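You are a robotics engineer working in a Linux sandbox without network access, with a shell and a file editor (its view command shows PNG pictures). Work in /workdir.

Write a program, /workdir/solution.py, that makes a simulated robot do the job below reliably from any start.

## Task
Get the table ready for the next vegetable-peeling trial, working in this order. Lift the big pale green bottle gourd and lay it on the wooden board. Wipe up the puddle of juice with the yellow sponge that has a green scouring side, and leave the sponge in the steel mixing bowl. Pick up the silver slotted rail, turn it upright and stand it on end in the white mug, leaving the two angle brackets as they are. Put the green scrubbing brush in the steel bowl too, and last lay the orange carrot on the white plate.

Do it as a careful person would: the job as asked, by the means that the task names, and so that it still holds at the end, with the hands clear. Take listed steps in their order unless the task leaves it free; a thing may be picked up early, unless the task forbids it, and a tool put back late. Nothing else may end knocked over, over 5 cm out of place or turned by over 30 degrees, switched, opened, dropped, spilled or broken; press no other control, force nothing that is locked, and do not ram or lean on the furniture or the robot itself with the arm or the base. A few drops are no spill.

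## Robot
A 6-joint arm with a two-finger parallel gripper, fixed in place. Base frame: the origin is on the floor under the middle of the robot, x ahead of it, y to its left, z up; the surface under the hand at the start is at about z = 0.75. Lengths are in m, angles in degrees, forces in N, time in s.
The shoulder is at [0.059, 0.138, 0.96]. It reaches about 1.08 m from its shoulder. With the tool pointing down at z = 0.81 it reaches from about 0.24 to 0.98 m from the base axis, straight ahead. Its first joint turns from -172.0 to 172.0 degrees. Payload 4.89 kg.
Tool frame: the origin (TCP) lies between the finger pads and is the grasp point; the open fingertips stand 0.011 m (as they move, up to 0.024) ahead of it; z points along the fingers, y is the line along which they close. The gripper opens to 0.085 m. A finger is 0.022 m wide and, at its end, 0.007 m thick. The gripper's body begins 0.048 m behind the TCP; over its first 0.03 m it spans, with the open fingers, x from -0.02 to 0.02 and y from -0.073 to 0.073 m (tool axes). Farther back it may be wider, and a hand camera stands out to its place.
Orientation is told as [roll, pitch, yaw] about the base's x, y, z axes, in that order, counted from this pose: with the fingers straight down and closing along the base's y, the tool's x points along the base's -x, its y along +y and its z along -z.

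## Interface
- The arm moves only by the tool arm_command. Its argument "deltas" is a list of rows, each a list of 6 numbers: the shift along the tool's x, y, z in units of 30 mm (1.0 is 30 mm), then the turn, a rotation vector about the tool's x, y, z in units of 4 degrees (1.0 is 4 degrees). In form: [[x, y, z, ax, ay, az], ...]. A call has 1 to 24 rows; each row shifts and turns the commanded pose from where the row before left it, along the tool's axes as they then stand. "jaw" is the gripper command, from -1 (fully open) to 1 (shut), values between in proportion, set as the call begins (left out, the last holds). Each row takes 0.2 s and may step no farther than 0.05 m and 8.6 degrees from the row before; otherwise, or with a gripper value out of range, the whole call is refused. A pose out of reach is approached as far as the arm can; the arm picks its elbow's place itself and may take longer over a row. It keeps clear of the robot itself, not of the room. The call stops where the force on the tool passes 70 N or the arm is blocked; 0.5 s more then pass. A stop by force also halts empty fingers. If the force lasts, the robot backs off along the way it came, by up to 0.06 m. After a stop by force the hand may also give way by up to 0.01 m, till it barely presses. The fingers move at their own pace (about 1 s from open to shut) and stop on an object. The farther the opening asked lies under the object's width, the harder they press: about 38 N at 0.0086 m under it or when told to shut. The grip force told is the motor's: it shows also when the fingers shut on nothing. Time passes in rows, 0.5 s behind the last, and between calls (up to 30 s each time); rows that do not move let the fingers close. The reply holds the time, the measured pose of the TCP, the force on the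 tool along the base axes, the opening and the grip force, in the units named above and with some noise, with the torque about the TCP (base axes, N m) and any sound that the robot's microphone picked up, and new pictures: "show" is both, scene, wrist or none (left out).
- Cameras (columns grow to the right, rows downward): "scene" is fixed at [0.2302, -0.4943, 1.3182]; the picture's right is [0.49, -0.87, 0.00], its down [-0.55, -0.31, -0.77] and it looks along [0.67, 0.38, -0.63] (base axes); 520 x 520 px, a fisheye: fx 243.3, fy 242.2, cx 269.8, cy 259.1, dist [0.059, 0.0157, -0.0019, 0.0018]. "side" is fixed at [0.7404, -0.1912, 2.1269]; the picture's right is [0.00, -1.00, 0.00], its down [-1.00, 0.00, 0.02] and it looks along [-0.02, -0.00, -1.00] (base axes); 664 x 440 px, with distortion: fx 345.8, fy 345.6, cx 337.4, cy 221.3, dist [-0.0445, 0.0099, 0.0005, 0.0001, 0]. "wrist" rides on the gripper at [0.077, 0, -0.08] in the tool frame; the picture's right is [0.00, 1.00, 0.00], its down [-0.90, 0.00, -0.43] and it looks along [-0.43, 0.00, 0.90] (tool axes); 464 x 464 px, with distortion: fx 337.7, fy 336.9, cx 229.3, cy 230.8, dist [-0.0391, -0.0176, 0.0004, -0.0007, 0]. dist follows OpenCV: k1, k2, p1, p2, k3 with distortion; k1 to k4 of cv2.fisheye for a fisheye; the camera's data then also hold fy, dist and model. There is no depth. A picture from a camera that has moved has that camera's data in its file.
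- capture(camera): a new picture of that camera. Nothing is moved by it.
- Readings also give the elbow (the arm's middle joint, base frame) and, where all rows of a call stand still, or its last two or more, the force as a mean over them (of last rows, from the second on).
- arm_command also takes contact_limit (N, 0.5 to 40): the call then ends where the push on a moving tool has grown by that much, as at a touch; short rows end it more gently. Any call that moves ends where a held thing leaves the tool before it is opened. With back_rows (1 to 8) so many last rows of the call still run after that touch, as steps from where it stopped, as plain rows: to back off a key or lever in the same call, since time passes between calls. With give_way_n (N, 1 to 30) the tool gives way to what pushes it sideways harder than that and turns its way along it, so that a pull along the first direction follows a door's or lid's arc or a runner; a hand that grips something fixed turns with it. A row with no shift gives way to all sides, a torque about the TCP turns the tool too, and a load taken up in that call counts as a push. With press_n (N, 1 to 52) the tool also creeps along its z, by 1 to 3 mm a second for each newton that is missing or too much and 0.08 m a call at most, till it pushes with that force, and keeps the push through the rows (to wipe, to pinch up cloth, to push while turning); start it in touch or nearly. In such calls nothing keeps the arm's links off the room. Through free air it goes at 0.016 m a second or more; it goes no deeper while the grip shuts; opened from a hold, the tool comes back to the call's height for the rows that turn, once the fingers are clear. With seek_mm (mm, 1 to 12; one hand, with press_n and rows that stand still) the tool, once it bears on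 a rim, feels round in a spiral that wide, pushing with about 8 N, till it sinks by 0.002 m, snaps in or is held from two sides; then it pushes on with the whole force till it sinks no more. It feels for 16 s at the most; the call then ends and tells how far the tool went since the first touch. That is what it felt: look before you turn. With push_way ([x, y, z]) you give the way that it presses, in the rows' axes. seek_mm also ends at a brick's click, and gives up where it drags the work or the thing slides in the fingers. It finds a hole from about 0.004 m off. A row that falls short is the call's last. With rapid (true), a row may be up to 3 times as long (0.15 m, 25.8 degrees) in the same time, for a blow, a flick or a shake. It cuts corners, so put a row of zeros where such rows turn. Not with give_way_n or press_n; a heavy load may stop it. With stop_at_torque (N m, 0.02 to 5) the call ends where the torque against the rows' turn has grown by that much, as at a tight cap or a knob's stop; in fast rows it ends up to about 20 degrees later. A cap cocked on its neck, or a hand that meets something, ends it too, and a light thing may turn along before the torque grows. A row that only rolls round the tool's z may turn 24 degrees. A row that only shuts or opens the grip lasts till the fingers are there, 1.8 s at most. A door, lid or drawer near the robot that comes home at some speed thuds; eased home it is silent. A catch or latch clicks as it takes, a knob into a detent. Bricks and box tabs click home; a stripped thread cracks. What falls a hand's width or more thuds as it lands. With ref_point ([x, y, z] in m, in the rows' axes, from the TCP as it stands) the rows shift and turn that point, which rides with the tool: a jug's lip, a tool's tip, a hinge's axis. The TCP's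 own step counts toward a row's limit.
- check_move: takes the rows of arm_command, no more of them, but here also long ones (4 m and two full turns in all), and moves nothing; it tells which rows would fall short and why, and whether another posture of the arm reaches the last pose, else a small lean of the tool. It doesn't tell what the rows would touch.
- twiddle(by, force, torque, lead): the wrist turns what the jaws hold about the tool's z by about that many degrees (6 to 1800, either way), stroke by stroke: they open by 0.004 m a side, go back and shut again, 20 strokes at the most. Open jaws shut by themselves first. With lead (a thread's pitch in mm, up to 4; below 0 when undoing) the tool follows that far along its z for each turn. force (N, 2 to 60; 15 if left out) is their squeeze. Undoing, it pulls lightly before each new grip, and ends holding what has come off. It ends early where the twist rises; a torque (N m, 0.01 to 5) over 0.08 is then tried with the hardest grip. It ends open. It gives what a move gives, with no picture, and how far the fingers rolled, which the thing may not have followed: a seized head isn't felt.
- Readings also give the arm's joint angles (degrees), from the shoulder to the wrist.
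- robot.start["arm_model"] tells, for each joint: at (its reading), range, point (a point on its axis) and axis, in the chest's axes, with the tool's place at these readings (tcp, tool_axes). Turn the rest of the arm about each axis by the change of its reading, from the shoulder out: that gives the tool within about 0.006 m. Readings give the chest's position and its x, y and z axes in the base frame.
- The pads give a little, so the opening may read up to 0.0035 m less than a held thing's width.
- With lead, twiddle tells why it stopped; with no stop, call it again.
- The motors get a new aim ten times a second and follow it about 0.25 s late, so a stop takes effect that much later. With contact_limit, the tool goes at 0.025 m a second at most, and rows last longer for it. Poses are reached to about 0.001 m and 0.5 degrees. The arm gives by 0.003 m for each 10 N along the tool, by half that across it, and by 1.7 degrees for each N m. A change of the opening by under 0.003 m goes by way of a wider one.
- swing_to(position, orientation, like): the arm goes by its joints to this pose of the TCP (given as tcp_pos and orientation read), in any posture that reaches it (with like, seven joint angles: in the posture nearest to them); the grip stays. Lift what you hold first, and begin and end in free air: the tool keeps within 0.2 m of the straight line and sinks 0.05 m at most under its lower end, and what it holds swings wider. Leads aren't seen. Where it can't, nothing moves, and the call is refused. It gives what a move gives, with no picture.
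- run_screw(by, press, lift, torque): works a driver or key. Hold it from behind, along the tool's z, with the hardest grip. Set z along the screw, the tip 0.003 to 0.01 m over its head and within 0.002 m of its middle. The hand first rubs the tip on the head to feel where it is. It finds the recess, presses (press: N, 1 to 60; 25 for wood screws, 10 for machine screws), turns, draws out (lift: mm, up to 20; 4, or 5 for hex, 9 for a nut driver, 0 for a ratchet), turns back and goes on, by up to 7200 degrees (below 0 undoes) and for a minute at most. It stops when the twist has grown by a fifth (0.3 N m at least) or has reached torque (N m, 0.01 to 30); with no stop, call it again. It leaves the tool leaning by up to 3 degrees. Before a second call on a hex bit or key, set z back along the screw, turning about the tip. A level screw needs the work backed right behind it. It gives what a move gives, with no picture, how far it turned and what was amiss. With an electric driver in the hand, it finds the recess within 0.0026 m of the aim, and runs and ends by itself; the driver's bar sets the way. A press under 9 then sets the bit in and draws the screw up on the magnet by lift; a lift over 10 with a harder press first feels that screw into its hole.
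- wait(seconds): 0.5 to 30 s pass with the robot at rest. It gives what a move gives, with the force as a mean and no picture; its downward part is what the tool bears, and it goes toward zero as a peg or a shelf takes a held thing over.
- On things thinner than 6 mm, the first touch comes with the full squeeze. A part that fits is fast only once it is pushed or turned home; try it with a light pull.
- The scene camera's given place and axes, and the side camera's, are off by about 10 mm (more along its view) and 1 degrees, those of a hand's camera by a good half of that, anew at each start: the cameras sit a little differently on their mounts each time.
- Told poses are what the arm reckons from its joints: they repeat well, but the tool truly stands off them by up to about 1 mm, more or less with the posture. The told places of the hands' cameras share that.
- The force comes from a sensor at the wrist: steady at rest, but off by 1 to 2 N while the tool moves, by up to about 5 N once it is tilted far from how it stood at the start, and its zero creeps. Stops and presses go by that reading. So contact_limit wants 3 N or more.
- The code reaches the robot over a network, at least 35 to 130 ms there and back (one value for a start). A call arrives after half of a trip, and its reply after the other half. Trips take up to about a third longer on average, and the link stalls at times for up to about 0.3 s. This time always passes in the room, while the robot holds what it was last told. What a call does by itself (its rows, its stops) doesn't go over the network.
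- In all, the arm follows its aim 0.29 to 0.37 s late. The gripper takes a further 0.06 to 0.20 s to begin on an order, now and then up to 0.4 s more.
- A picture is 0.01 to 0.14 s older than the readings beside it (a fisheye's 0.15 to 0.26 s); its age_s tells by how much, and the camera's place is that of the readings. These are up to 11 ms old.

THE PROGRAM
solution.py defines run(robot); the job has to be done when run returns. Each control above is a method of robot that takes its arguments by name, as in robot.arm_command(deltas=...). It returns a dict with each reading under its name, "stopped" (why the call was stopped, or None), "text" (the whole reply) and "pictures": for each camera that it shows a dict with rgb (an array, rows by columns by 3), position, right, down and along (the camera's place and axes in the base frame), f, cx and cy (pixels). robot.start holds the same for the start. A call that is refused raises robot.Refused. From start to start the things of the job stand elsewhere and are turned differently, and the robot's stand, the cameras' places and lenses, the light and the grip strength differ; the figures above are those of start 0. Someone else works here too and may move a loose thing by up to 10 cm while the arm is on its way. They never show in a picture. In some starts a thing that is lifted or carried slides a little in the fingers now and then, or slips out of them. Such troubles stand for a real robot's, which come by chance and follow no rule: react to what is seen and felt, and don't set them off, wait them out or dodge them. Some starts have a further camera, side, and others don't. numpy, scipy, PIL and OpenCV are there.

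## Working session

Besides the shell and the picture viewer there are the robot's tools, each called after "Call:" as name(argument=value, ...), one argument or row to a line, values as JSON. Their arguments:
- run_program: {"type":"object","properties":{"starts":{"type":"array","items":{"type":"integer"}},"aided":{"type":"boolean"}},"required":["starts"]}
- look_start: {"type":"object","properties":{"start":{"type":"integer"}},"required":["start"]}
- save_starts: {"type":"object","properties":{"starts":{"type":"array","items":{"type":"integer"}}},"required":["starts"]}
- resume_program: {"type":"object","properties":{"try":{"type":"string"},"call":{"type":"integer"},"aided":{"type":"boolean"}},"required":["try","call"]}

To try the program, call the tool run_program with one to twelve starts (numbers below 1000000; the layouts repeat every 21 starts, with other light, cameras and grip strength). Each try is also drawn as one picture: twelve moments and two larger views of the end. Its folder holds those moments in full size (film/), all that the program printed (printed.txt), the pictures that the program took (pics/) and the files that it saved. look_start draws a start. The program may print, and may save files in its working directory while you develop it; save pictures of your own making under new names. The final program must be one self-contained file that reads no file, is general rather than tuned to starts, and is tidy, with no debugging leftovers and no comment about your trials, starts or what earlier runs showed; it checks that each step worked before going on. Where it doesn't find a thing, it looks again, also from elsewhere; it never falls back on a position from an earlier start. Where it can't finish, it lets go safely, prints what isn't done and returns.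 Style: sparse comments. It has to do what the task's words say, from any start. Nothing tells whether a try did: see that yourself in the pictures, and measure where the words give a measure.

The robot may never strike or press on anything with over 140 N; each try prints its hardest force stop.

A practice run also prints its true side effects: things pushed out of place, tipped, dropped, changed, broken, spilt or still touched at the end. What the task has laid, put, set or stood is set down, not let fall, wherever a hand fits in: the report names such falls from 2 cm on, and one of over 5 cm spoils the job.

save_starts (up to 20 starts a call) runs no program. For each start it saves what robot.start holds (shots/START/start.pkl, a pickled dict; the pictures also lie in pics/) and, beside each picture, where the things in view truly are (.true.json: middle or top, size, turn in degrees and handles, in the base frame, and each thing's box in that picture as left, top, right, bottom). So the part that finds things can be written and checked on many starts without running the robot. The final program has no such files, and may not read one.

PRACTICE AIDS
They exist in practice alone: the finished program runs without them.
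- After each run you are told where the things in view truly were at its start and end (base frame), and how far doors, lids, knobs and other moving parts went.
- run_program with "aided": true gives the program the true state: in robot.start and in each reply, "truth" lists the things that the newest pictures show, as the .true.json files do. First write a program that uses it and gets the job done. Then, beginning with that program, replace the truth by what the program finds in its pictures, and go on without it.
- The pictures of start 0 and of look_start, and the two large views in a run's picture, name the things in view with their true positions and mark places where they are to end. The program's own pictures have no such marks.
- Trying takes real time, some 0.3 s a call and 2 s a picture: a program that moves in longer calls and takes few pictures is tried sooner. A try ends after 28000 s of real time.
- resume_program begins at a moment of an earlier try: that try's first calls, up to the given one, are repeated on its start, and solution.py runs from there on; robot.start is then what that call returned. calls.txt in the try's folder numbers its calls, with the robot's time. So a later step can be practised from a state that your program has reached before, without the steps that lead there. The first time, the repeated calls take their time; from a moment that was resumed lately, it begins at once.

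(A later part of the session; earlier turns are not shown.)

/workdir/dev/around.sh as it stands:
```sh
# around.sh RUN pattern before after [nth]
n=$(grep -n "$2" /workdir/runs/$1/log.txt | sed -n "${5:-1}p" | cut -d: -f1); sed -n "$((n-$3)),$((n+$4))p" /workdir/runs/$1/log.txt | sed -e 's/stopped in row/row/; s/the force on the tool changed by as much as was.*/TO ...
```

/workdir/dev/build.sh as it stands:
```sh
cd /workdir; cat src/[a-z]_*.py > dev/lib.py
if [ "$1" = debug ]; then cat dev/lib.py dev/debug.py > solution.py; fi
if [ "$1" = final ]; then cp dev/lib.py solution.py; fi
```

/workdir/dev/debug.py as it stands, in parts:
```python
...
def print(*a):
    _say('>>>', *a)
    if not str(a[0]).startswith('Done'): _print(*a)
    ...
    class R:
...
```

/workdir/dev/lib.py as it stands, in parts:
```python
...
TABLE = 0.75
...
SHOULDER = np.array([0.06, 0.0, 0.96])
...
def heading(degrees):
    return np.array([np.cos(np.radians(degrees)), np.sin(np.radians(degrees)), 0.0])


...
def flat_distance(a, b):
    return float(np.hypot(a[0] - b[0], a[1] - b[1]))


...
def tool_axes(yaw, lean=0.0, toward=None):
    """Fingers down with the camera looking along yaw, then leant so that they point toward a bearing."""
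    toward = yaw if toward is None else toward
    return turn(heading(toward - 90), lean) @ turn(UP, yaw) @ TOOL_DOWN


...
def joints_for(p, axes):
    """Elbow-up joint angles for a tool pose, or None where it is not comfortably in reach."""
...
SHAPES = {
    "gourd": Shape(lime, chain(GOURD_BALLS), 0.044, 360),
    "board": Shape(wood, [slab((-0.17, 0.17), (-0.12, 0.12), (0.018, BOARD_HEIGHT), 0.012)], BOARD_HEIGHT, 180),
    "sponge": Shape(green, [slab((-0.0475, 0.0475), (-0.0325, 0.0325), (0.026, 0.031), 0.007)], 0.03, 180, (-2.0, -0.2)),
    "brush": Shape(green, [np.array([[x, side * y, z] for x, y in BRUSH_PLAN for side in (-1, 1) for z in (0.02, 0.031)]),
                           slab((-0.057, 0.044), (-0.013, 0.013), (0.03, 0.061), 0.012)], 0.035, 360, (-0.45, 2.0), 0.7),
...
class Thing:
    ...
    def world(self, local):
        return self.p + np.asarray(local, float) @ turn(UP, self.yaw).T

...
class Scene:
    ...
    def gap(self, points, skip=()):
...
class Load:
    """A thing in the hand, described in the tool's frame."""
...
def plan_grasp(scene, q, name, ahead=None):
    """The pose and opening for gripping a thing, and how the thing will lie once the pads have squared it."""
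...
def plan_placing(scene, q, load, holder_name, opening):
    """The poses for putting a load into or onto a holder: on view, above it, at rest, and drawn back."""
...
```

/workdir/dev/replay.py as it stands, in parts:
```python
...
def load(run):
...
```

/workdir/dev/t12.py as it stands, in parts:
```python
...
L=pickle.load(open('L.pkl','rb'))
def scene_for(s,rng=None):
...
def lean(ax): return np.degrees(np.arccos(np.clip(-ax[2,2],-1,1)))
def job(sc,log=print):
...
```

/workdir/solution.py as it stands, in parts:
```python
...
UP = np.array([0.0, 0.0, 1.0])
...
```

Call:
run_program(
  starts=[32,33,34,36,37,38],
  aided=true,
)

```text
start 32: the program ran to its end; ended at 310 s after 165 calls; force stops 0; side effects: none; picture: runs/017_start32/film.png
truly, at the start (base frame, m): bottle gourd middle [0.918, 0.052, 0.794], turned -29.0 degrees; board top [0.55, 0.2, 0.772], turned -90.0 degrees; sponge middle [0.615, -0.243, 0.766]; steel mixing bowl middle [0.97, -0.466, 0.8], turned 36.0 degrees; slotted rail middle [0.819, -0.228, 0.76], turned -90.0 degrees; mug middle [0.708, -0.376, 0.797], turned 121.0 degrees; vegetable brush middle [0.571, -0.065, 0.782], turned -87.0 degrees; carrot middle [0.901, 0.544, 0.766], turned 156.0 degrees; dinner plate middle [0.481, -0.492, 0.762], turned -101.0 degrees
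truly, at the end (base frame, m): bottle gourd middle [0.548, 0.196, 0.816], turned -89.0 degrees; board top [0.55, 0.2, 0.772], turned -90.0 degrees; sponge middle [0.97, -0.475, 0.774]; steel mixing bowl middle [0.973, -0.466, 0.8], turned 41.0 degrees; slotted rail middle [0.714, -0.395, 0.832], turned 140.0 degrees; mug middle [0.708, -0.376, 0.797], turned 121.0 degrees; vegetable brush middle [0.993, -0.42, 0.805], turned 160.0 degrees; carrot middle [0.459, -0.536, 0.782], turned 19.0 degrees; dinner plate middle [0.481, -0.492, 0.762], turned -101.0 degrees
Trouble: the rail did not come to rest where the mug should bear it.
Trouble: the brush slipped out of the fingers.

start 33: the program ran to its end; ended at 317 s after 160 calls; force stops 0; side effects: none; picture: runs/017_start33/film.png
truly, at the start (base frame, m): bottle gourd middle [0.818, 0.101, 0.794], turned -29.0 degrees; board top [0.45, 0.25, 0.772], turned -90.0 degrees; sponge middle [0.681, -0.07, 0.766]; steel mixing bowl middle [0.844, -0.451, 0.8], turned 1.0 degrees; slotted rail middle [0.719, -0.178, 0.76], turned -90.0 degrees; mug middle [0.65, -0.368, 0.797], turned -90.0 degrees; vegetable brush middle [0.455, -0.078, 0.782], turned -153.0 degrees; carrot middle [0.745, 0.525, 0.766], turned 92.0 degrees; dinner plate middle [0.47, -0.344, 0.762], turned -7.0 degrees
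truly, at the end (base frame, m): bottle gourd middle [0.45, 0.248, 0.816], turned -90.0 degrees; board top [0.45, 0.25, 0.772], turned -90.0 degrees; sponge middle [0.844, -0.448, 0.772]; steel mixing bowl middle [0.843, -0.447, 0.8], turned 4.0 degrees; slotted rail middle [0.646, -0.353, 0.832], turned -41.0 degrees; mug middle [0.65, -0.368, 0.797], turned -90.0 degrees; vegetable brush middle [0.826, -0.427, 0.821], turned -77.0 degrees; carrot middle [0.468, -0.357, 0.779], turned 64.0 degrees; dinner plate middle [0.47, -0.344, 0.762], turned -7.0 degrees
Trouble: the rail did not come to rest where the mug should bear it.
Trouble: the carrot does not lie well on the plate.

start 34: the program ran to its end; ended at 479 s after 269 calls; force stops 0; side effects: bowl tipped; bowl was pushed out of place; picture: runs/017_start34/film.png
truly, at the start (base frame, m): bottle gourd middle [0.918, 0.151, 0.794], turned -29.0 degrees; board top [0.55, 0.3, 0.772], turned -90.0 degrees; sponge middle [0.64, -0.015, 0.766]; steel mixing bowl middle [0.996, -0.396, 0.8], turned 122.0 degrees; slotted rail middle [0.819, -0.128, 0.76], turned -90.0 degrees; mug middle [0.73, -0.421, 0.797], turned 110.0 degrees; vegetable brush middle [0.391, 0.058, 0.782], turned 0.0 degrees; carrot middle [0.898, 0.492, 0.766], turned -36.0 degrees; dinner plate middle [0.477, -0.263, 0.762], turned 110.0 degrees; angle bracket middle [0.821, -0.159, 0.77], turned 90.0 degrees; angle bracket middle [0.82, -0.097, 0.77], turned -90.0 degrees
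truly, at the end (base frame, m): bottle gourd middle [0.549, 0.299, 0.816], turned -91.0 degrees; board top [0.55, 0.3, 0.772], turned -90.0 degrees; sponge middle [0.964, -0.384, 0.801]; steel mixing bowl middle [0.943, -0.388, 0.818], turned 110.0 degrees; slotted rail middle [0.733, -0.44, 0.832], turned 137.0 degrees; mug middle [0.73, -0.421, 0.797], turned 110.0 degrees; vegetable brush middle [0.89, -0.38, 0.79], turned 99.0 degrees; carrot middle [0.898, 0.492, 0.766], turned -36.0 degrees; dinner plate middle [0.477, -0.263, 0.762], turned 110.0 degrees; wooden board middle [0.55, 0.3, 0.761], turned -90.0 degrees
truly, parts that move: gauge power key slides from 0 (shut) to 2 (open) mm: -0 at the start, -0 to -0 on the way, -0 at the end
Trouble: the rail did not come to rest where the mug should bear it.
Trouble: the bowl is not to be seen.
Trouble: the bowl is not to be seen.
Trouble: the bowl is not to be seen.
Trouble: the bowl is not to be seen.
Trouble: the bowl is not to be seen.
Not done: brush in the bowl, carrot on the plate.

start 36: the program ran to its end; ended at 238 s after 130 calls; force stops 0; side effects: sponge was dropped, not set down; sponge was let fall 7 cm into its place; vegetable brush was let fall 5 cm into its place; carrot was let fall 5 cm into its place; picture: runs/017_start36/film.png
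truly, at the start (base frame, m): bottle gourd middle [0.768, 0.051, 0.794], turned -29.0 degrees; board top [0.4, 0.2, 0.772], turned -90.0 degrees; sponge middle [0.54, -0.182, 0.766]; steel mixing bowl middle [0.793, -0.584, 0.8], turned -89.0 degrees; slotted rail middle [0.669, -0.228, 0.76], turned -90.0 degrees; mug middle [0.624, -0.442, 0.797], turned -84.0 degrees; vegetable brush middle [0.422, -0.066, 0.782], turned 122.0 degrees; carrot middle [0.71, 0.262, 0.766], turned -132.0 degrees; dinner plate middle [0.395, -0.55, 0.762], turned 158.0 degrees; wooden board middle [0.4, 0.2, 0.761], turned -90.0 degrees
truly, at the end (base frame, m): bottle gourd middle [0.399, 0.201, 0.816], turned -90.0 degrees; board top [0.4, 0.2, 0.772], turned -90.0 degrees; sponge middle [0.788, -0.579, 0.775]; steel mixing bowl middle [0.793, -0.584, 0.8], turned -89.0 degrees; slotted rail middle [0.619, -0.425, 0.832], turned -50.0 degrees; mug middle [0.624, -0.442, 0.797], turned -84.0 degrees; vegetable brush middle [0.804, -0.597, 0.819], turned -16.0 degrees; carrot middle [0.391, -0.541, 0.782], turned 119.0 degrees; dinner plate middle [0.395, -0.55, 0.762], turned 158.0 degrees
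Trouble: the sponge slipped out of the fingers.
Trouble: the rail slipped out of the fingers.
Trouble: the brush slipped out of the fingers.
Trouble: the carrot slipped out of the fingers.

start 37: the program ran to its end; ended at 243 s after 133 calls; force stops 0; side effects: sponge was dropped, not set down; brush was dropped, not set down; carrot was dropped, not set down; sponge was let fall 6 cm into its place; vegetable brush was let fall 5 cm into its place; carrot was let fall 6 cm into its place; picture: runs/017_start37/film.png
truly, at the start (base frame, m): bottle gourd middle [0.818, 0.102, 0.794], turned -29.0 degrees; board top [0.45, 0.25, 0.772], turned -90.0 degrees; sponge middle [0.549, -0.12, 0.766]; steel mixing bowl middle [0.904, -0.416, 0.8], turned 176.0 degrees; slotted rail middle [0.719, -0.178, 0.76], turned -90.0 degrees; mug middle [0.662, -0.544, 0.797], turned -136.0 degrees; vegetable brush middle [0.315, 0.007, 0.782], turned 153.0 degrees; carrot middle [0.938, 0.46, 0.766], turned 1.0 degrees; dinner plate middle [0.361, -0.261, 0.762], turned -106.0 degrees; wooden board middle [0.45, 0.25, 0.761], turned -90.0 degrees
truly, at the end (base frame, m): bottle gourd middle [0.449, 0.246, 0.816], turned -89.0 degrees; board top [0.45, 0.25, 0.772], turned -90.0 degrees; sponge middle [0.905, -0.415, 0.772]; steel mixing bowl middle [0.904, -0.416, 0.8], turned 176.0 degrees; slotted rail middle [0.672, -0.534, 0.832], turned -49.0 degrees; mug middle [0.662, -0.544, 0.797], turned -135.0 degrees; vegetable brush middle [0.894, -0.419, 0.819], turned 20.0 degrees; carrot middle [0.351, -0.231, 0.769], turned -127.0 degrees; dinner plate middle [0.361, -0.261, 0.762], turned -106.0 degrees
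Trouble: the sponge slipped out of the fingers.
Trouble: the rail slipped out of the fingers.
Trouble: the brush slipped out of the fingers.
Trouble: the carrot slipped out of the fingers.

start 38: the program ran to its end; ended at 326 s after 156 calls; force stops 0; side effects: none; picture: runs/017_start38/film.png
truly, at the start (base frame, m): bottle gourd middle [0.918, 0.102, 0.794], turned -29.0 degrees; board top [0.55, 0.25, 0.772], turned -90.0 degrees; sponge middle [0.697, -0.021, 0.766]; steel mixing bowl middle [0.988, -0.429, 0.8], turned 94.0 degrees; slotted rail middle [0.819, -0.178, 0.76], turned -90.0 degrees; mug middle [0.748, -0.358, 0.797], turned 40.0 degrees; vegetable brush middle [0.376, -0.012, 0.782], turned 73.0 degrees; carrot middle [0.73, 0.572, 0.766], turned 155.0 degrees; dinner plate middle [0.472, -0.431, 0.762], turned -66.0 degrees
truly, at the end (base frame, m): bottle gourd middle [0.548, 0.251, 0.816], turned -90.0 degrees; board top [0.55, 0.25, 0.772], turned -90.0 degrees; sponge middle [0.984, -0.429, 0.772]; steel mixing bowl middle [0.985, -0.428, 0.8], turned 94.0 degrees; slotted rail middle [0.728, -0.375, 0.832], turned 141.0 degrees; mug middle [0.748, -0.358, 0.797], turned 40.0 degrees; vegetable brush middle [0.976, -0.42, 0.819], turned 120.0 degrees; carrot middle [0.487, -0.361, 0.784], turned 40.0 degrees; dinner plate middle [0.472, -0.431, 0.762], turned -66.0 degrees
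Trouble: the rail did not come to rest where the mug should bear it.
Trouble: the brush did not come to rest where the bowl should bear it.
Trouble: the carrot does not lie well on the plate.
Trouble: there is no room to grip the carrot.
Trouble: there is no room to grip the carrot.
Trouble: there is no room to grip the carrot.
Trouble: there is no room to grip the carrot.
Not done: carrot on the plate.
```

```bash
cd /workdir; sh dev/build.sh debug; grep -c "FAKE MOVE" solution.py
```

```text
0
```

Call:
run_program(
  starts=[5,39,40,41,42,43,44,45,46,47,48,49],
  aided=true,
)

```text
start 5: the program ran to its end; ended at 253 s after 132 calls; force stops 0; side effects: none; picture: runs/018_start5/film.png
truly, at the start (base frame, m): bottle gourd middle [0.818, 0.152, 0.794], turned -29.0 degrees; board top [0.45, 0.3, 0.772], turned -90.0 degrees; sponge middle [0.595, -0.037, 0.766]; steel mixing bowl middle [0.86, -0.31, 0.8], turned -90.0 degrees; slotted rail middle [0.719, -0.128, 0.76], turned -90.0 degrees; mug middle [0.721, -0.495, 0.797], turned -97.0 degrees; vegetable brush middle [0.282, -0.115, 0.782], turned -57.0 degrees; carrot middle [0.729, 0.681, 0.766], turned -110.0 degrees; dinner plate middle [0.385, -0.38, 0.762], turned 81.0 degrees; wooden board middle [0.45, 0.3, 0.761], turned -90.0 degrees
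truly, at the end (base frame, m): bottle gourd middle [0.449, 0.301, 0.816], turned -90.0 degrees; board top [0.45, 0.3, 0.772], turned -90.0 degrees; sponge middle [0.862, -0.311, 0.772]; steel mixing bowl middle [0.86, -0.31, 0.8], turned -90.0 degrees; slotted rail middle [0.734, -0.469, 0.832], turned -46.0 degrees; mug middle [0.721, -0.495, 0.797], turned -97.0 degrees; vegetable brush middle [0.857, -0.309, 0.819], turned -140.0 degrees; carrot middle [0.374, -0.37, 0.78], turned 142.0 degrees; dinner plate middle [0.385, -0.38, 0.762], turned 81.0 degrees
truly, parts that move: gauge power key slides from 0 (shut) to 2 (open) mm: -0 at the start, -0 to -0 on the way, -0 at the end

start 39: the program ran to its end; ended at 284 s after 144 calls; force stops 0; side effects: none; picture: runs/018_start39/film.png
truly, at the start (base frame, m): bottle gourd middle [0.918, 0.052, 0.794], turned -29.0 degrees; board top [0.561, 0.193, 0.772], turned -85.0 degrees; sponge middle [0.653, -0.114, 0.766]; steel mixing bowl middle [0.942, -0.476, 0.8], turned -78.0 degrees; slotted rail middle [0.819, -0.228, 0.76], turned -90.0 degrees; mug middle [0.732, -0.564, 0.797], turned 162.0 degrees; vegetable brush middle [0.484, -0.085, 0.782], turned 152.0 degrees; carrot middle [0.936, 0.354, 0.766], turned -82.0 degrees; dinner plate middle [0.465, -0.41, 0.762], turned -20.0 degrees
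truly, at the end (base frame, m): bottle gourd middle [0.56, 0.192, 0.816], turned -85.0 degrees; board top [0.561, 0.193, 0.772], turned -85.0 degrees; sponge middle [0.944, -0.476, 0.772]; steel mixing bowl middle [0.941, -0.474, 0.8], turned -77.0 degrees; slotted rail middle [0.75, -0.57, 0.832], turned 0.0 degrees; mug middle [0.732, -0.564, 0.797], turned 162.0 degrees; vegetable brush middle [0.941, -0.472, 0.82], turned -20.0 degrees; carrot middle [0.46, -0.408, 0.784], turned 159.0 degrees; dinner plate middle [0.465, -0.41, 0.762], turned -20.0 degrees

start 40: the program ran to its end; ended at 267 s after 134 calls; force stops 0; side effects: none; picture: runs/018_start40/film.png
truly, at the start (base frame, m): bottle gourd middle [0.868, 0.102, 0.794], turned -29.0 degrees; board top [0.5, 0.25, 0.772], turned -90.0 degrees; sponge middle [0.605, -0.172, 0.766]; steel mixing bowl middle [0.906, -0.484, 0.8], turned 132.0 degrees; slotted rail middle [0.769, -0.178, 0.76], turned -90.0 degrees; mug middle [0.665, -0.424, 0.797], turned 34.0 degrees; vegetable brush middle [0.401, -0.112, 0.782], turned 47.0 degrees; carrot middle [0.769, 0.511, 0.766], turned 74.0 degrees; dinner plate middle [0.44, -0.405, 0.762], turned 11.0 degrees; angle bracket middle [0.77, -0.147, 0.77], turned -90.0 degrees; angle bracket middle [0.771, -0.209, 0.77], turned 90.0 degrees
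truly, at the end (base frame, m): bottle gourd middle [0.503, 0.248, 0.816], turned -90.0 degrees; board top [0.5, 0.25, 0.772], turned -90.0 degrees; sponge middle [0.909, -0.487, 0.773]; steel mixing bowl middle [0.906, -0.484, 0.8], turned 132.0 degrees; slotted rail middle [0.646, -0.437, 0.832], turned 134.0 degrees; mug middle [0.665, -0.424, 0.797], turned 34.0 degrees; vegetable brush middle [0.907, -0.482, 0.82], turned -20.0 degrees; carrot middle [0.443, -0.404, 0.785], turned 40.0 degrees; dinner plate middle [0.44, -0.405, 0.762], turned 11.0 degrees

start 41: the program ran to its end; ended at 248 s after 133 calls; force stops 0; side effects: none; picture: runs/018_start41/film.png
truly, at the start (base frame, m): bottle gourd middle [0.818, 0.151, 0.794], turned -29.0 degrees; board top [0.45, 0.3, 0.772], turned -90.0 degrees; sponge middle [0.525, -0.067, 0.766]; steel mixing bowl middle [0.896, -0.334, 0.8], turned -170.0 degrees; slotted rail middle [0.719, -0.128, 0.76], turned -90.0 degrees; mug middle [0.603, -0.343, 0.797], turned 47.0 degrees; vegetable brush middle [0.347, 0.019, 0.782], turned -32.0 degrees; carrot middle [0.925, 0.485, 0.766], turned 27.0 degrees; dinner plate middle [0.349, -0.421, 0.762], turned 171.0 degrees; wooden board middle [0.45, 0.3, 0.761], turned -90.0 degrees
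truly, at the end (base frame, m): bottle gourd middle [0.449, 0.301, 0.816], turned -90.0 degrees; board top [0.45, 0.3, 0.772], turned -90.0 degrees; sponge middle [0.898, -0.334, 0.772]; steel mixing bowl middle [0.896, -0.334, 0.8], turned -170.0 degrees; slotted rail middle [0.587, -0.361, 0.832], turned -44.0 degrees; mug middle [0.603, -0.343, 0.797], turned 47.0 degrees; vegetable brush middle [0.894, -0.335, 0.819], turned -160.0 degrees; carrot middle [0.346, -0.427, 0.784], turned -119.0 degrees; dinner plate middle [0.349, -0.421, 0.762], turned 171.0 degrees; courgette middle [0.45, -0.745, 0.776], turned -2.0 degrees

start 42: the program ran to its end; ended at 245 s after 126 calls; force stops 0; side effects: none; picture: runs/018_start42/film.png
truly, at the start (base frame, m): bottle gourd middle [0.818, 0.051, 0.794], turned -29.0 degrees; board top [0.45, 0.2, 0.772], turned -90.0 degrees; sponge middle [0.571, -0.133, 0.766]; steel mixing bowl middle [0.876, -0.531, 0.8], turned -97.0 degrees; slotted rail middle [0.719, -0.228, 0.76], turned -90.0 degrees; mug middle [0.668, -0.5, 0.797], turned -16.0 degrees; vegetable brush middle [0.454, -0.14, 0.782], turned 102.0 degrees; carrot middle [0.833, 0.513, 0.766], turned -143.0 degrees; dinner plate middle [0.4, -0.525, 0.762], turned 136.0 degrees; wooden board middle [0.45, 0.2, 0.761], turned -90.0 degrees
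truly, at the end (base frame, m): bottle gourd middle [0.448, 0.2, 0.816], turned -91.0 degrees; board top [0.45, 0.2, 0.772], turned -90.0 degrees; sponge middle [0.879, -0.533, 0.772]; steel mixing bowl middle [0.876, -0.531, 0.8], turned -97.0 degrees; slotted rail middle [0.647, -0.494, 0.832], turned -50.0 degrees; mug middle [0.668, -0.5, 0.797], turned -16.0 degrees; vegetable brush middle [0.88, -0.533, 0.82], turned 0.0 degrees; carrot middle [0.397, -0.519, 0.783], turned 121.0 degrees; dinner plate middle [0.4, -0.525, 0.762], turned 136.0 degrees; courgette middle [0.45, -0.845, 0.776], turned -2.0 degrees

start 43: the program ran to its end; ended at 254 s after 132 calls; force stops 0; side effects: none; picture: runs/018_start43/film.png
truly, at the start (base frame, m): bottle gourd middle [0.818, 0.002, 0.794], turned -29.0 degrees; board top [0.45, 0.15, 0.772], turned -90.0 degrees; sponge middle [0.621, -0.19, 0.766]; steel mixing bowl middle [0.852, -0.623, 0.8], turned 92.0 degrees; slotted rail middle [0.719, -0.278, 0.76], turned -90.0 degrees; mug middle [0.611, -0.547, 0.797], turned -130.0 degrees; vegetable brush middle [0.497, -0.204, 0.782], turned -76.0 degrees; carrot middle [0.76, 0.389, 0.766], turned -66.0 degrees; dinner plate middle [0.41, -0.4, 0.762], turned -90.0 degrees; wooden board middle [0.45, 0.15, 0.761], turned -90.0 degrees
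truly, at the end (base frame, m): bottle gourd middle [0.452, 0.148, 0.816], turned -91.0 degrees; board top [0.45, 0.15, 0.772], turned -90.0 degrees; sponge middle [0.854, -0.626, 0.772]; steel mixing bowl middle [0.852, -0.623, 0.8], turned 91.0 degrees; slotted rail middle [0.62, -0.537, 0.832], turned -53.0 degrees; mug middle [0.611, -0.547, 0.797], turned -130.0 degrees; vegetable brush middle [0.853, -0.627, 0.82], turned 160.0 degrees; carrot middle [0.41, -0.404, 0.785], turned -80.0 degrees; dinner plate middle [0.41, -0.4, 0.762], turned -90.0 degrees

start 44: the program ran to its end; ended at 256 s after 138 calls; force stops 0; side effects: none; picture: runs/018_start44/film.png
truly, at the start (base frame, m): bottle gourd middle [0.818, 0.152, 0.794], turned -29.0 degrees; board top [0.445, 0.296, 0.772], turned 104.0 degrees; sponge middle [0.726, -0.017, 0.766]; steel mixing bowl middle [0.884, -0.455, 0.8], turned -20.0 degrees; slotted rail middle [0.719, -0.128, 0.76], turned -90.0 degrees; mug middle [0.609, -0.278, 0.797], turned 130.0 degrees; vegetable brush middle [0.433, -0.055, 0.782], turned -74.0 degrees; carrot middle [0.799, 0.549, 0.766], turned 141.0 degrees; dinner plate middle [0.377, -0.347, 0.762], turned -169.0 degrees
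truly, at the end (base frame, m): bottle gourd middle [0.443, 0.295, 0.816], turned -77.0 degrees; board top [0.445, 0.296, 0.772], turned 104.0 degrees; sponge middle [0.886, -0.456, 0.771]; steel mixing bowl middle [0.884, -0.455, 0.8], turned -20.0 degrees; slotted rail middle [0.623, -0.29, 0.832], turned 143.0 degrees; mug middle [0.609, -0.278, 0.797], turned 130.0 degrees; vegetable brush middle [0.888, -0.455, 0.819], turned -159.0 degrees; carrot middle [0.38, -0.351, 0.785], turned -19.0 degrees; dinner plate middle [0.377, -0.347, 0.762], turned -169.0 degrees

start 45: the program ran to its end; ended at 257 s after 129 calls; force stops 0; side effects: none; picture: runs/018_start45/film.png
truly, at the start (base frame, m): bottle gourd middle [0.868, 0.001, 0.794], turned -29.0 degrees; board top [0.483, 0.157, 0.772], turned -26.0 degrees; sponge middle [0.628, -0.196, 0.766]; steel mixing bowl middle [0.911, -0.61, 0.8], turned -149.0 degrees; slotted rail middle [0.769, -0.278, 0.76], turned -90.0 degrees; mug middle [0.676, -0.647, 0.797], turned -118.0 degrees; vegetable brush middle [0.337, -0.185, 0.782], turned -134.0 degrees; carrot middle [0.843, 0.242, 0.766], turned 39.0 degrees; dinner plate middle [0.425, -0.453, 0.762], turned 131.0 degrees; angle bracket middle [0.77, -0.247, 0.77], turned -90.0 degrees; angle bracket middle [0.771, -0.309, 0.77], turned 90.0 degrees
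truly, at the end (base frame, m): bottle gourd middle [0.482, 0.153, 0.816], turned -26.0 degrees; board top [0.483, 0.157, 0.772], turned -26.0 degrees; sponge middle [0.905, -0.607, 0.772]; steel mixing bowl middle [0.904, -0.608, 0.8], turned -150.0 degrees; slotted rail middle [0.683, -0.626, 0.832], turned -5.0 degrees; mug middle [0.676, -0.647, 0.797], turned -118.0 degrees; vegetable brush middle [0.891, -0.599, 0.819], turned -60.0 degrees; carrot middle [0.429, -0.453, 0.785], turned 20.0 degrees; dinner plate middle [0.425, -0.453, 0.762], turned 131.0 degrees

start 46: the program ran to its end; ended at 248 s after 131 calls; force stops 0; side effects: none; picture: runs/018_start46/film.png
truly, at the start (base frame, m): bottle gourd middle [0.818, 0.051, 0.794], turned -29.0 degrees; board top [0.435, 0.195, 0.772], turned 139.0 degrees; sponge middle [0.589, -0.142, 0.766]; steel mixing bowl middle [0.897, -0.449, 0.8], turned -150.0 degrees; slotted rail middle [0.719, -0.228, 0.76], turned -90.0 degrees; mug middle [0.517, -0.56, 0.797], turned 51.0 degrees; vegetable brush middle [0.454, -0.114, 0.782], turned -28.0 degrees; carrot middle [0.74, 0.42, 0.766], turned -169.0 degrees; dinner plate middle [0.374, -0.339, 0.762], turned -105.0 degrees; angle bracket middle [0.72, -0.197, 0.77], turned -90.0 degrees; angle bracket middle [0.721, -0.259, 0.77], turned 90.0 degrees
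truly, at the end (base frame, m): bottle gourd middle [0.439, 0.19, 0.816], turned -41.0 degrees; board top [0.435, 0.195, 0.772], turned 139.0 degrees; sponge middle [0.9, -0.45, 0.772]; steel mixing bowl middle [0.897, -0.449, 0.8], turned -150.0 degrees; slotted rail middle [0.499, -0.577, 0.832], turned 118.0 degrees; mug middle [0.517, -0.56, 0.797], turned 51.0 degrees; vegetable brush middle [0.899, -0.449, 0.819], turned -160.0 degrees; carrot middle [0.383, -0.333, 0.782], turned 41.0 degrees; dinner plate middle [0.374, -0.339, 0.762], turned -105.0 degrees

start 47: the program ran to its end; ended at 262 s after 137 calls; force stops 0; side effects: none; picture: runs/018_start47/film.png
truly, at the start (base frame, m): bottle gourd middle [0.818, 0.152, 0.794], turned -29.0 degrees; board top [0.45, 0.3, 0.772], turned -90.0 degrees; sponge middle [0.595, -0.037, 0.766]; steel mixing bowl middle [0.86, -0.31, 0.8], turned -90.0 degrees; slotted rail middle [0.719, -0.128, 0.76], turned -90.0 degrees; mug middle [0.721, -0.495, 0.797], turned -97.0 degrees; vegetable brush middle [0.282, -0.115, 0.782], turned -57.0 degrees; carrot middle [0.729, 0.681, 0.766], turned -110.0 degrees; dinner plate middle [0.385, -0.38, 0.762], turned 81.0 degrees
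truly, at the end (base frame, m): bottle gourd middle [0.451, 0.301, 0.816], turned -90.0 degrees; board top [0.45, 0.3, 0.772], turned -90.0 degrees; sponge middle [0.863, -0.31, 0.772]; steel mixing bowl middle [0.86, -0.31, 0.8], turned -90.0 degrees; slotted rail middle [0.721, -0.479, 0.832], turned -45.0 degrees; mug middle [0.721, -0.495, 0.797], turned -97.0 degrees; vegetable brush middle [0.862, -0.312, 0.82], turned -20.0 degrees; carrot middle [0.386, -0.376, 0.785], turned 101.0 degrees; dinner plate middle [0.385, -0.38, 0.762], turned 81.0 degrees

start 48: the program ran to its end; ended at 246 s after 129 calls; force stops 0; side effects: none; picture: runs/018_start48/film.png
truly, at the start (base frame, m): bottle gourd middle [0.818, 0.151, 0.794], turned -29.0 degrees; board top [0.45, 0.3, 0.772], turned -90.0 degrees; sponge middle [0.515, -0.048, 0.766]; steel mixing bowl middle [0.827, -0.339, 0.8], turned 6.0 degrees; slotted rail middle [0.719, -0.128, 0.76], turned -90.0 degrees; mug middle [0.515, -0.186, 0.797], turned 121.0 degrees; vegetable brush middle [0.316, 0.025, 0.782], turned -131.0 degrees; carrot middle [0.817, 0.395, 0.766], turned -74.0 degrees; dinner plate middle [0.418, -0.444, 0.762], turned 120.0 degrees
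truly, at the end (base frame, m): bottle gourd middle [0.448, 0.301, 0.816], turned -91.0 degrees; board top [0.45, 0.3, 0.772], turned -90.0 degrees; sponge middle [0.828, -0.339, 0.771]; steel mixing bowl middle [0.827, -0.339, 0.8], turned 6.0 degrees; slotted rail middle [0.521, -0.205, 0.832], turned -34.0 degrees; mug middle [0.515, -0.186, 0.797], turned 121.0 degrees; vegetable brush middle [0.824, -0.339, 0.819], turned -80.0 degrees; carrot middle [0.417, -0.448, 0.785], turned -79.0 degrees; dinner plate middle [0.418, -0.444, 0.762], turned 120.0 degrees; courgette middle [0.45, -0.745, 0.776], turned -2.0 degrees; aubergine middle [0.46, -0.825, 0.794], turned 3.0 degrees; produce tray middle [0.46, -0.785, 0.759], turned 1.0 degrees

start 49: the program ran to its end; ended at 260 s after 133 calls; force stops 0; side effects: none; picture: runs/018_start49/film.png
truly, at the start (base frame, m): bottle gourd middle [0.918, 0.202, 0.794], turned -29.0 degrees; board top [0.55, 0.35, 0.772], turned -90.0 degrees; sponge middle [0.627, 0.031, 0.766]; steel mixing bowl middle [0.854, -0.313, 0.8], turned -171.0 degrees; slotted rail middle [0.819, -0.078, 0.76], turned -90.0 degrees; mug middle [0.611, -0.454, 0.797], turned -130.0 degrees; vegetable brush middle [0.387, 0.075, 0.782], turned -94.0 degrees; carrot middle [0.962, 0.377, 0.766], turned 167.0 degrees; dinner plate middle [0.489, -0.173, 0.762], turned -69.0 degrees
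truly, at the end (base frame, m): bottle gourd middle [0.548, 0.344, 0.816], turned -90.0 degrees; board top [0.55, 0.35, 0.772], turned -90.0 degrees; sponge middle [0.854, -0.314, 0.772]; steel mixing bowl middle [0.854, -0.313, 0.8], turned -171.0 degrees; slotted rail middle [0.619, -0.444, 0.832], turned 132.0 degrees; mug middle [0.611, -0.454, 0.797], turned -130.0 degrees; vegetable brush middle [0.851, -0.309, 0.819], turned -21.0 degrees; carrot middle [0.491, -0.168, 0.785], turned 81.0 degrees; dinner plate middle [0.489, -0.173, 0.762], turned -69.0 degrees
```

```bash
cd /workdir; echo "--- 011"; sh dev/around.sh 011_start5 "slipped" 16 2; echo "--- 018"; sh dev/around.sh 018_start5 "unmoved brush" 2 26; python3 dev/inhand.py $(cd runs; ls -d 018_start*) | grep -E "^0|brush"
```

```text
--- 011
 89 snap
      sought mug [0.7262 -0.4749 0.7500] yaw 0.0 score 0.87 seen 0.84 br -0.16 shift 2.9
>>> Done: rail upright in the mug.
 90 t164.8 pick/close_in p[0.3080 -0.1510 0.9282] o[0 24 -56] F[-0.1 0.0 0.0] w0.0852 g0.1  
 91 snap
      sought brush [0.2834 -0.1146 0.7500] yaw 303.1 score 0.97 seen 1.00 br -0.28 shift 2.1
 92 t166.5 pick/close_in p[0.3088 -0.1504 0.9282] o[0 24 -56] F[-0.2 -0.5 0.1] w0.0604 g0.1  
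 93 t168.2 pick/close_in p[0.2922 -0.1294 0.8659] o[0 24 -56] F[0.5 0.0 0.3] w0.0604 g0.1  
 94 snap
      unmoved brush True score 0.99 seen 1.00 shift 0.3 dyaw -0.2
 95 t171.4 pick/feel p[0.2803 -0.1095 0.8110] o[-0 24 -57] F[0.0 0.0 1.0] w0.0604 g0.0  
 96 t173.3 pick/jaw p[0.2805 -0.1095 0.8128] o[0 24 -57] F[-0.2 -2.0 7.5] w0.0256 g23.7  
 97 t175.4 pick/move p[0.2794 -0.1084 0.8589] o[-0 24 -57] F[0.4 -0.2 -1.6] w0.0256 g24.0  
      TRUTH vegetable brush [0.282 -0.113 0.828] yaw -57.0 tilt 1
 98 t177.2 pick/move p[0.2798 -0.1084 0.9210] o[0 24 -57] F[0.3 -0.7 -0.3] w0.0 g19.6  
      TRUTH vegetable brush [0.181 -0.061 0.156] yaw 35.0 tilt 83
>>> Trouble: the brush slipped out of the fingers.
 99 t178.9 rise/jaw p[0.2798 -0.1085 0.9210] o[0 24 -57] F[0.4 -1.0 -0.3] w0.0451 g0.1  
      TRUTH vegetable brush [0.644 -0.044 0.024] yaw -6.0 tilt 111
--- 018
 94 t176.0 pick/close_in p[0.2932 -0.1283 0.8659] o[-0 24 -57] F[0.2 -0.1 0.4] w0.0604 g0.1  
 95 snap
      unmoved brush True score 0.99 seen 1.00 shift 0.1 dyaw -0.2
 96 t179.2 pick/feel p[0.2808 -0.1079 0.8113] o[-0 24 -57] F[-0.3 -0.4 0.3] w0.0604 g0.1  
 97 t181.7 pick/jaw p[0.2809 -0.1083 0.8126] o[0 24 -57] F[-0.6 1.5 8.2] w0.0256 g23.4  
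 98 t183.9 pick/move p[0.2804 -0.1075 0.8644] o[0 24 -57] F[0.0 -0.3 -2.0] w0.0256 g23.6  
      TRUTH vegetable brush [0.284 -0.113 0.834] yaw -57.0 tilt 0
 99 t186.9 pick/move p[0.4505 -0.1092 0.8656] o[0 24 -57] F[0.3 0.0 -0.6] w0.0256 g23.3  
      TRUTH vegetable brush [0.453 -0.114 0.835] yaw -57.0 tilt 0
100 t188.7 pick/move p[0.4505 -0.1080 0.9262] o[0 24 -57] F[0.1 -0.1 -1.5] w0.0256 g22.4  
      TRUTH vegetable brush [0.454 -0.113 0.895] yaw -57.0 tilt 0
101 t192.3 put/aim p[0.8231 -0.3434 1.0231] o[-0 24 -140] F[0.1 -0.4 -1.4] w0.0256 g23.3  
      TRUTH vegetable brush [0.818 -0.348 0.991] yaw -140.0 tilt 0
102 snap
      sought bowl [0.8621 -0.3086 0.7500] yaw 0.0 score 0.90 seen 0.76 br -0.44 shift 1.3
103 t198.4 put/lower p[0.8610 -0.3091 0.9039] o[0 24 -140] F[-0.1 -0.3 -1.6] w0.0256 g23.5  
      TRUTH vegetable brush [0.856 -0.314 0.872] yaw -140.0 tilt 0
104 t201.5 put/lower p[0.8651 -0.3067 0.8501] o[0 24 -140] F[-0.3 0.4 0.5] w0.0256 g23.3 row 4: TOUCH
      TRUTH vegetable brush [0.860 -0.311 0.818] yaw -140.0 tilt 0
105 t203.2 put/release p[0.8651 -0.3066 0.8493] o[0 24 -140] F[0.3 0.2 -0.7] w0.052 g0.1  
106 t206.1 put/move p[0.8123 -0.3517 1.0053] o[-0 24 -140] F[0.2 -0.4 -0.6] w0.052 g0.0  
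107 t207.5 put/jaw p[0.8122 -0.3518 1.0053] o[-0 24 -140] F[0.0 -0.2 -0.4] w0.0852 g0.0  
108 snap
      sought bowl [0.8625 -0.3095 0.7500] yaw 0.0 score 0.90 seen 1.00 br -0.49 shift 1.0
>>> Done: brush in the bowl.
109 t211.3 pick/close_in p[0.9271 0.1594 0.9524] o[-3 16 -126] F[0.2 -0.6 -0.1] w0.0852 g0.1  
110 t215.2 pick/close_in p[0.7226 0.6428 0.9042] o[-0 12 -112] F[-0.1 -0.5 -0.5] w0.0852 g0.0  
111 t216.1 pick/close_in p[0.7174 0.6419 0.9048] o[0 12 -111] F[0.0 -0.1 0.6] w0.0848 g0.0  
112 snap
018_start39 grip 29.1
    brush 110@216:(-6,0,31)w26 113@224:(-5,-1,36)w26
018_start40 grip 39.3
    brush 98@194:(0,-0,30)w26
018_start41 grip 37.1
    brush 100@180:(-12,-1,28)w26 102@183:(-12,0,32)w26
018_start42 grip 22.3
    brush 95@179:(-0,-0,30)w26 97@185:(-2,-1,40)w26
018_start43 grip 30.4
    brush 99@187:(-17,0,25)w26
018_start44 grip 27.6
    brush 107@193:(-14,1,27)w26
018_start45 grip 25.3
    brush 100@194:(-8,0,31)w26
018_start46 grip 42.5
    brush 99@183:(-12,-1,28)w26 101@190:(-13,1,26)w26
018_start47 grip 38.5
    brush 103@192:(-4,-0,29)w26
018_start48 grip 26.4
    brush 99@185:(0,0,31)w26
018_start49 grip 23.3
    brush 102@196:(-6,0,30)w26
018_start5 grip 24.2
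    brush 98@184:(-18,0,25)w26
```

```bash
cd /workdir; sh dev/build.sh debug; cat >> solution.py <<'EOF'
_side = plan_sidestep
def plan_sidestep(scene, load, first, top, balls):
    return 0 * UP if load.name == "brush" else _side(scene, load, first, top, balls)
EOF
```

```text
(no output)
```

Call:
run_program(
  starts=[5],
  aided=true,
)

```text
start 5: the program ran to its end; ended at 253 s after 130 calls; force stops 0; side effects: none; picture: runs/019_start5/film.png
truly, at the start (base frame, m): bottle gourd middle [0.818, 0.152, 0.794], turned -29.0 degrees; board top [0.45, 0.3, 0.772], turned -90.0 degrees; sponge middle [0.595, -0.037, 0.766]; steel mixing bowl middle [0.86, -0.31, 0.8], turned -90.0 degrees; slotted rail middle [0.719, -0.128, 0.76], turned -90.0 degrees; mug middle [0.721, -0.495, 0.797], turned -97.0 degrees; vegetable brush middle [0.282, -0.115, 0.782], turned -57.0 degrees; carrot middle [0.729, 0.681, 0.766], turned -110.0 degrees; dinner plate middle [0.385, -0.38, 0.762], turned 81.0 degrees; wooden board middle [0.45, 0.3, 0.761], turned -90.0 degrees
truly, at the end (base frame, m): bottle gourd middle [0.451, 0.301, 0.816], turned -91.0 degrees; board top [0.45, 0.3, 0.772], turned -90.0 degrees; sponge middle [0.853, -0.305, 0.774]; steel mixing bowl middle [0.86, -0.31, 0.8], turned -90.0 degrees; slotted rail middle [0.72, -0.48, 0.832], turned -46.0 degrees; mug middle [0.721, -0.495, 0.797], turned -97.0 degrees; vegetable brush middle [0.867, -0.315, 0.82], turned -140.0 degrees; carrot middle [0.379, -0.373, 0.782], turned 141.0 degrees; dinner plate middle [0.385, -0.38, 0.762], turned 81.0 degrees
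truly, parts that move: gauge power key slides from 0 (shut) to 2 (open) mm: -0 at the start, -0 to -0 on the way, -0 at the end
```

```bash
cd /workdir/dev; sh build.sh debug; cat t12.py; python3 -c "
import pickle; L=pickle.load(open('L.pkl','rb')); print(type(L)); print(L[0])"
```

```text
import pickle,sys,time
from lib import *
np.set_printoptions(suppress=True,precision=2,linewidth=200)
L=pickle.load(open('L.pkl','rb'))
def scene_for(s,rng=None):
    sc=Scene(); sc.lost=set()
    for n,(c,y) in L[s].items():
        sc.things[n]=Thing('rail in brackets' if n=='rail' else n,at_height(c,TABLE),y)
    sc.things['brackets']=Thing('brackets',sc.things['rail'].p,0)
    sc.handle=np.abs(wrap(np.arange(24)*15-L[s]['mug'][1]))<25
    sc.things['mug'].yaw=0
    x=sc.things['rail'].p[0]; sc.table_edge=np.array([[x-.47,-1],[x+.29,-1],[x+.29,.8],[x-.47,.8]],np.float32)
    return sc
def lean(ax): return np.degrees(np.arccos(np.clip(-ax[2,2],-1,1)))
def job(sc,log=print):
    q=joints_for(np.array([.5,0,1.1]),tool_axes(0))
    out=[]
    def go(pose,balls,floor=0.1):
        nonlocal q
        q1=joints_for(*pose); path=plan_route(sc,q,q1,balls,floor)
        if path is None: out.append('NOROUTE')
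        else:
            r=(q+q1)[1]/2-path(.5)[1]
            if r>5: out.append(f'r{r:.0f}')
        q=q1
    for name,holder,op in [('gourd','board',OPEN),('sponge','bowl',OPEN),('rail','mug',.05),('brush','bowl',.05),('carrot','plate',.05)]:
        t0=time.time()
        ahead=None
        if name=='brush': ahead=-np.clip((flat_distance(sc.things['bowl'].p,SHOULDER)-0.88)*170,0,24)
        g=plan_grasp(sc,q,name,ahead)
        if g is None: out.append(f'|{name} NOGRASP'); continue
        pose,opening,thing=g
        gap=sc.clearance([joints_for(*pose)],hand_balls(opening),[name])[0][0]
        out.append(f'|{name[:3]} l{lean(pose[1]):.0f} o{opening*1000:.0f} g{min(gap,.099)*1000:.0f}')
        go(backed(pose,HOVER),hand_balls(OPEN))
        load=Load(name,thing,*pose); del sc.things[name]
        first,top=plan_lift(name,thing,pose); sh=plan_sidestep(sc,load,first,top,np.vstack([hand_balls(.03),load.carried]))
        if sh.any(): out.append(f'side{np.linalg.norm(sh)*100:.0f}@{bearing(sh):.0f}')
        q=joints_for(top[0]+sh,top[1])
        if name=='sponge':
            c=sc.things['brackets'].p+[-.099,.279,0]; wet=grid(c,0.04,0.002,TABLE).reshape(-1,3); wet=wet[np.linalg.norm(wet-c,axis=1)<0.036]
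            wet=wet[sc.gap(wet+0.003*UP)>0.001]
            t1=time.time(); st=plan_strokes(sc,q,load,wet); out.append(f'st{len(st)}')
        pl=plan_placing(sc,q,load,holder,op)
        if pl is None: out.append('NOPLACE'); continue
        view,above,rest,away=pl
        go(view,np.vstack([hand_balls(0.05),load.carried]),0.04 if name=='gourd' else 0.1)
        tilt=np.degrees(np.arccos(np.clip((rest[1]@load.attitude)[2,2],-1,1)))
        gap=sc.clearance([joints_for(*rest)],hand_balls(op))[0][0]
        out.append(f'> t{tilt:.0f} g{min(gap,.099)*1000:.0f} e{joints_for(*rest)[2]:.0f}')
        t=load.thing(*rest)
        if name=='rail': t=Thing('rail upright',sc.things['mug'].p+0.007*UP,0)
        if name=='sponge': t=Thing('sponge',sc.things['bowl'].p+0.01*UP,t.yaw)
        sc.things[name]=t
        q=joints_for(*away)
    return ' '.join(out)
if __name__=='__main__':
    for s in range(21): print(s,job(scene_for(s)))
<class 'dict'>
{'gourd': (array([0.818, 0.052, 0.794]), -29.0), 'board': (array([0.45 , 0.2  , 0.772]), -90.0), 'sponge': (array([ 0.571, -0.133,  0.766]), -156.29735404903374), 'brush': (array([ 0.454, -0.14 ,  0.782]), 102.0), 'carrot': (array([0.833, 0.513, 0.766]), 37.0), 'plate': (array([ 0.4  , -0.525,  0.762]), 136.0), 'bowl': (array([ 0.876, -0.531,  0.8  ]), -97.0), 'mug': (array([ 0.64973603, -0.49476289,  0.797     ]), -16.0), 'rail': (array([ 0.719, -0.228,  0.76 ]), 0.0)}
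```

```bash
cd /workdir/dev; cat > t22.py <<'EOF'
# any one thing moved by up to 10 cm (free of others, on the table): is there still a plan?
from t12 import *
from multiprocessing import Pool
def outline(t):
    pts=np.vstack([t.world(p) for p in SHAPES[t.name].parts]); pts=pts[::max(1,len(pts)//200)].copy()
    return pts
def one(a):
    s,name,k=a; rng=np.random.default_rng(s*100+k)
    sc=scene_for(s); t=sc.things[name]
    for _ in range(200):
        n=Thing(t.name,t.p+rng.uniform(.05,.1)*heading(rng.uniform(0,360)),t.yaw+rng.uniform(-10,10))
        pts=outline(n); pts=np.vstack([pts*[1,1,0]+[0,0,TABLE+z] for z in (0.01,0.02,min(0.05,SHAPES[t.name].top))])
        if min(map(sc.inland,pts))>0.01 and sc.gap(pts,[name]).min()>0.008: break
    else: return None
    sc.things[name]=n
    if name=='brush':
        q=joints_for(np.array([.5,0,1.1]),tool_axes(0))
        b=sc.things['board']; sc.things['gourd']=Thing('gourd',b.p+0.022*UP,b.yaw)
        sc.things['rail']=Thing('rail upright',sc.things['mug'].p+0.007*UP,0); sc.things['sponge']=Thing('sponge',sc.things['bowl'].p+0.01*UP,0)
        g=plan_grasp(sc,q,name,-np.clip((flat_distance(sc.things['bowl'].p,SHOULDER)-0.88)*170,0,24))
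        if g is None: return f'{s} {name} {n.p} {n.yaw:.0f} NOGRASP'
        load=Load(name,g[2],*g[0]); del sc.things[name]
        return 'ok' if plan_placing(sc,q,load,'bowl',0.052) else f'{s} {name} {n.p} {n.yaw:.0f} NOPLACE lean {lean(g[0][1]):.0f}'
    r=job(sc)
    return 'ok' if 'NO' not in r else f'{s} {name} {n.p} {n.yaw:.0f} '+' '.join(w for p in r.split('|') if 'NO' in p for w in p.split())
if __name__=='__main__':
    name,count=sys.argv[1],int(sys.argv[2])
    with Pool(2) as p: R=[r for r in p.map(one,[(s,name,k) for s in range(21) for k in range(count)]) if r]
    print(name,R.count('ok'),'of',len(R)); print('\n'.join(r for r in R if r!='ok'))
EOF
export OMP_NUM_THREADS=1; time timeout 560 python3 t22.py brush 12
```

```text
brush 252 of 252

real	0m28.454s
user	0m49.625s
sys	0m1.203s
```

```bash
cd /workdir/dev; export OMP_NUM_THREADS=1; for n in carrot sponge gourd; do timeout 190 python3 t22.py $n 3; done
```

```text
carrot 60 of 63
11 carrot [0.99 0.58 0.75] 342 carrot NOGRASP
11 carrot [0.97 0.57 0.75] 342 carrot NOGRASP
13 carrot [0.98 0.55 0.75] 152 carrot NOGRASP
sponge 62 of 63
4 sponge [ 0.54 -0.18  0.75] -117 sponge NOGRASP
gourd 63 of 63
```

```bash
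cd /workdir/dev; export OMP_NUM_THREADS=1; for n in bowl mug plate; do timeout 190 python3 t22.py $n 3; done
```

```text
bowl 61 of 63
3 bowl [ 0.91 -0.67  0.75] -142 spo l0 o85 g70 st2 NOPLACE bru l24 o60 g46 side17@0 NOPLACE
3 bowl [ 0.89 -0.69  0.75] -139 spo l0 o85 g70 st2 NOPLACE
mug 60 of 63
11 mug [ 0.73 -0.33  0.75] 5 rail NOGRASP
14 mug [ 0.79 -0.3   0.75] -6 rail NOGRASP
17 mug [ 0.71 -0.3   0.75] 4 rail NOGRASP
plate 63 of 63
```

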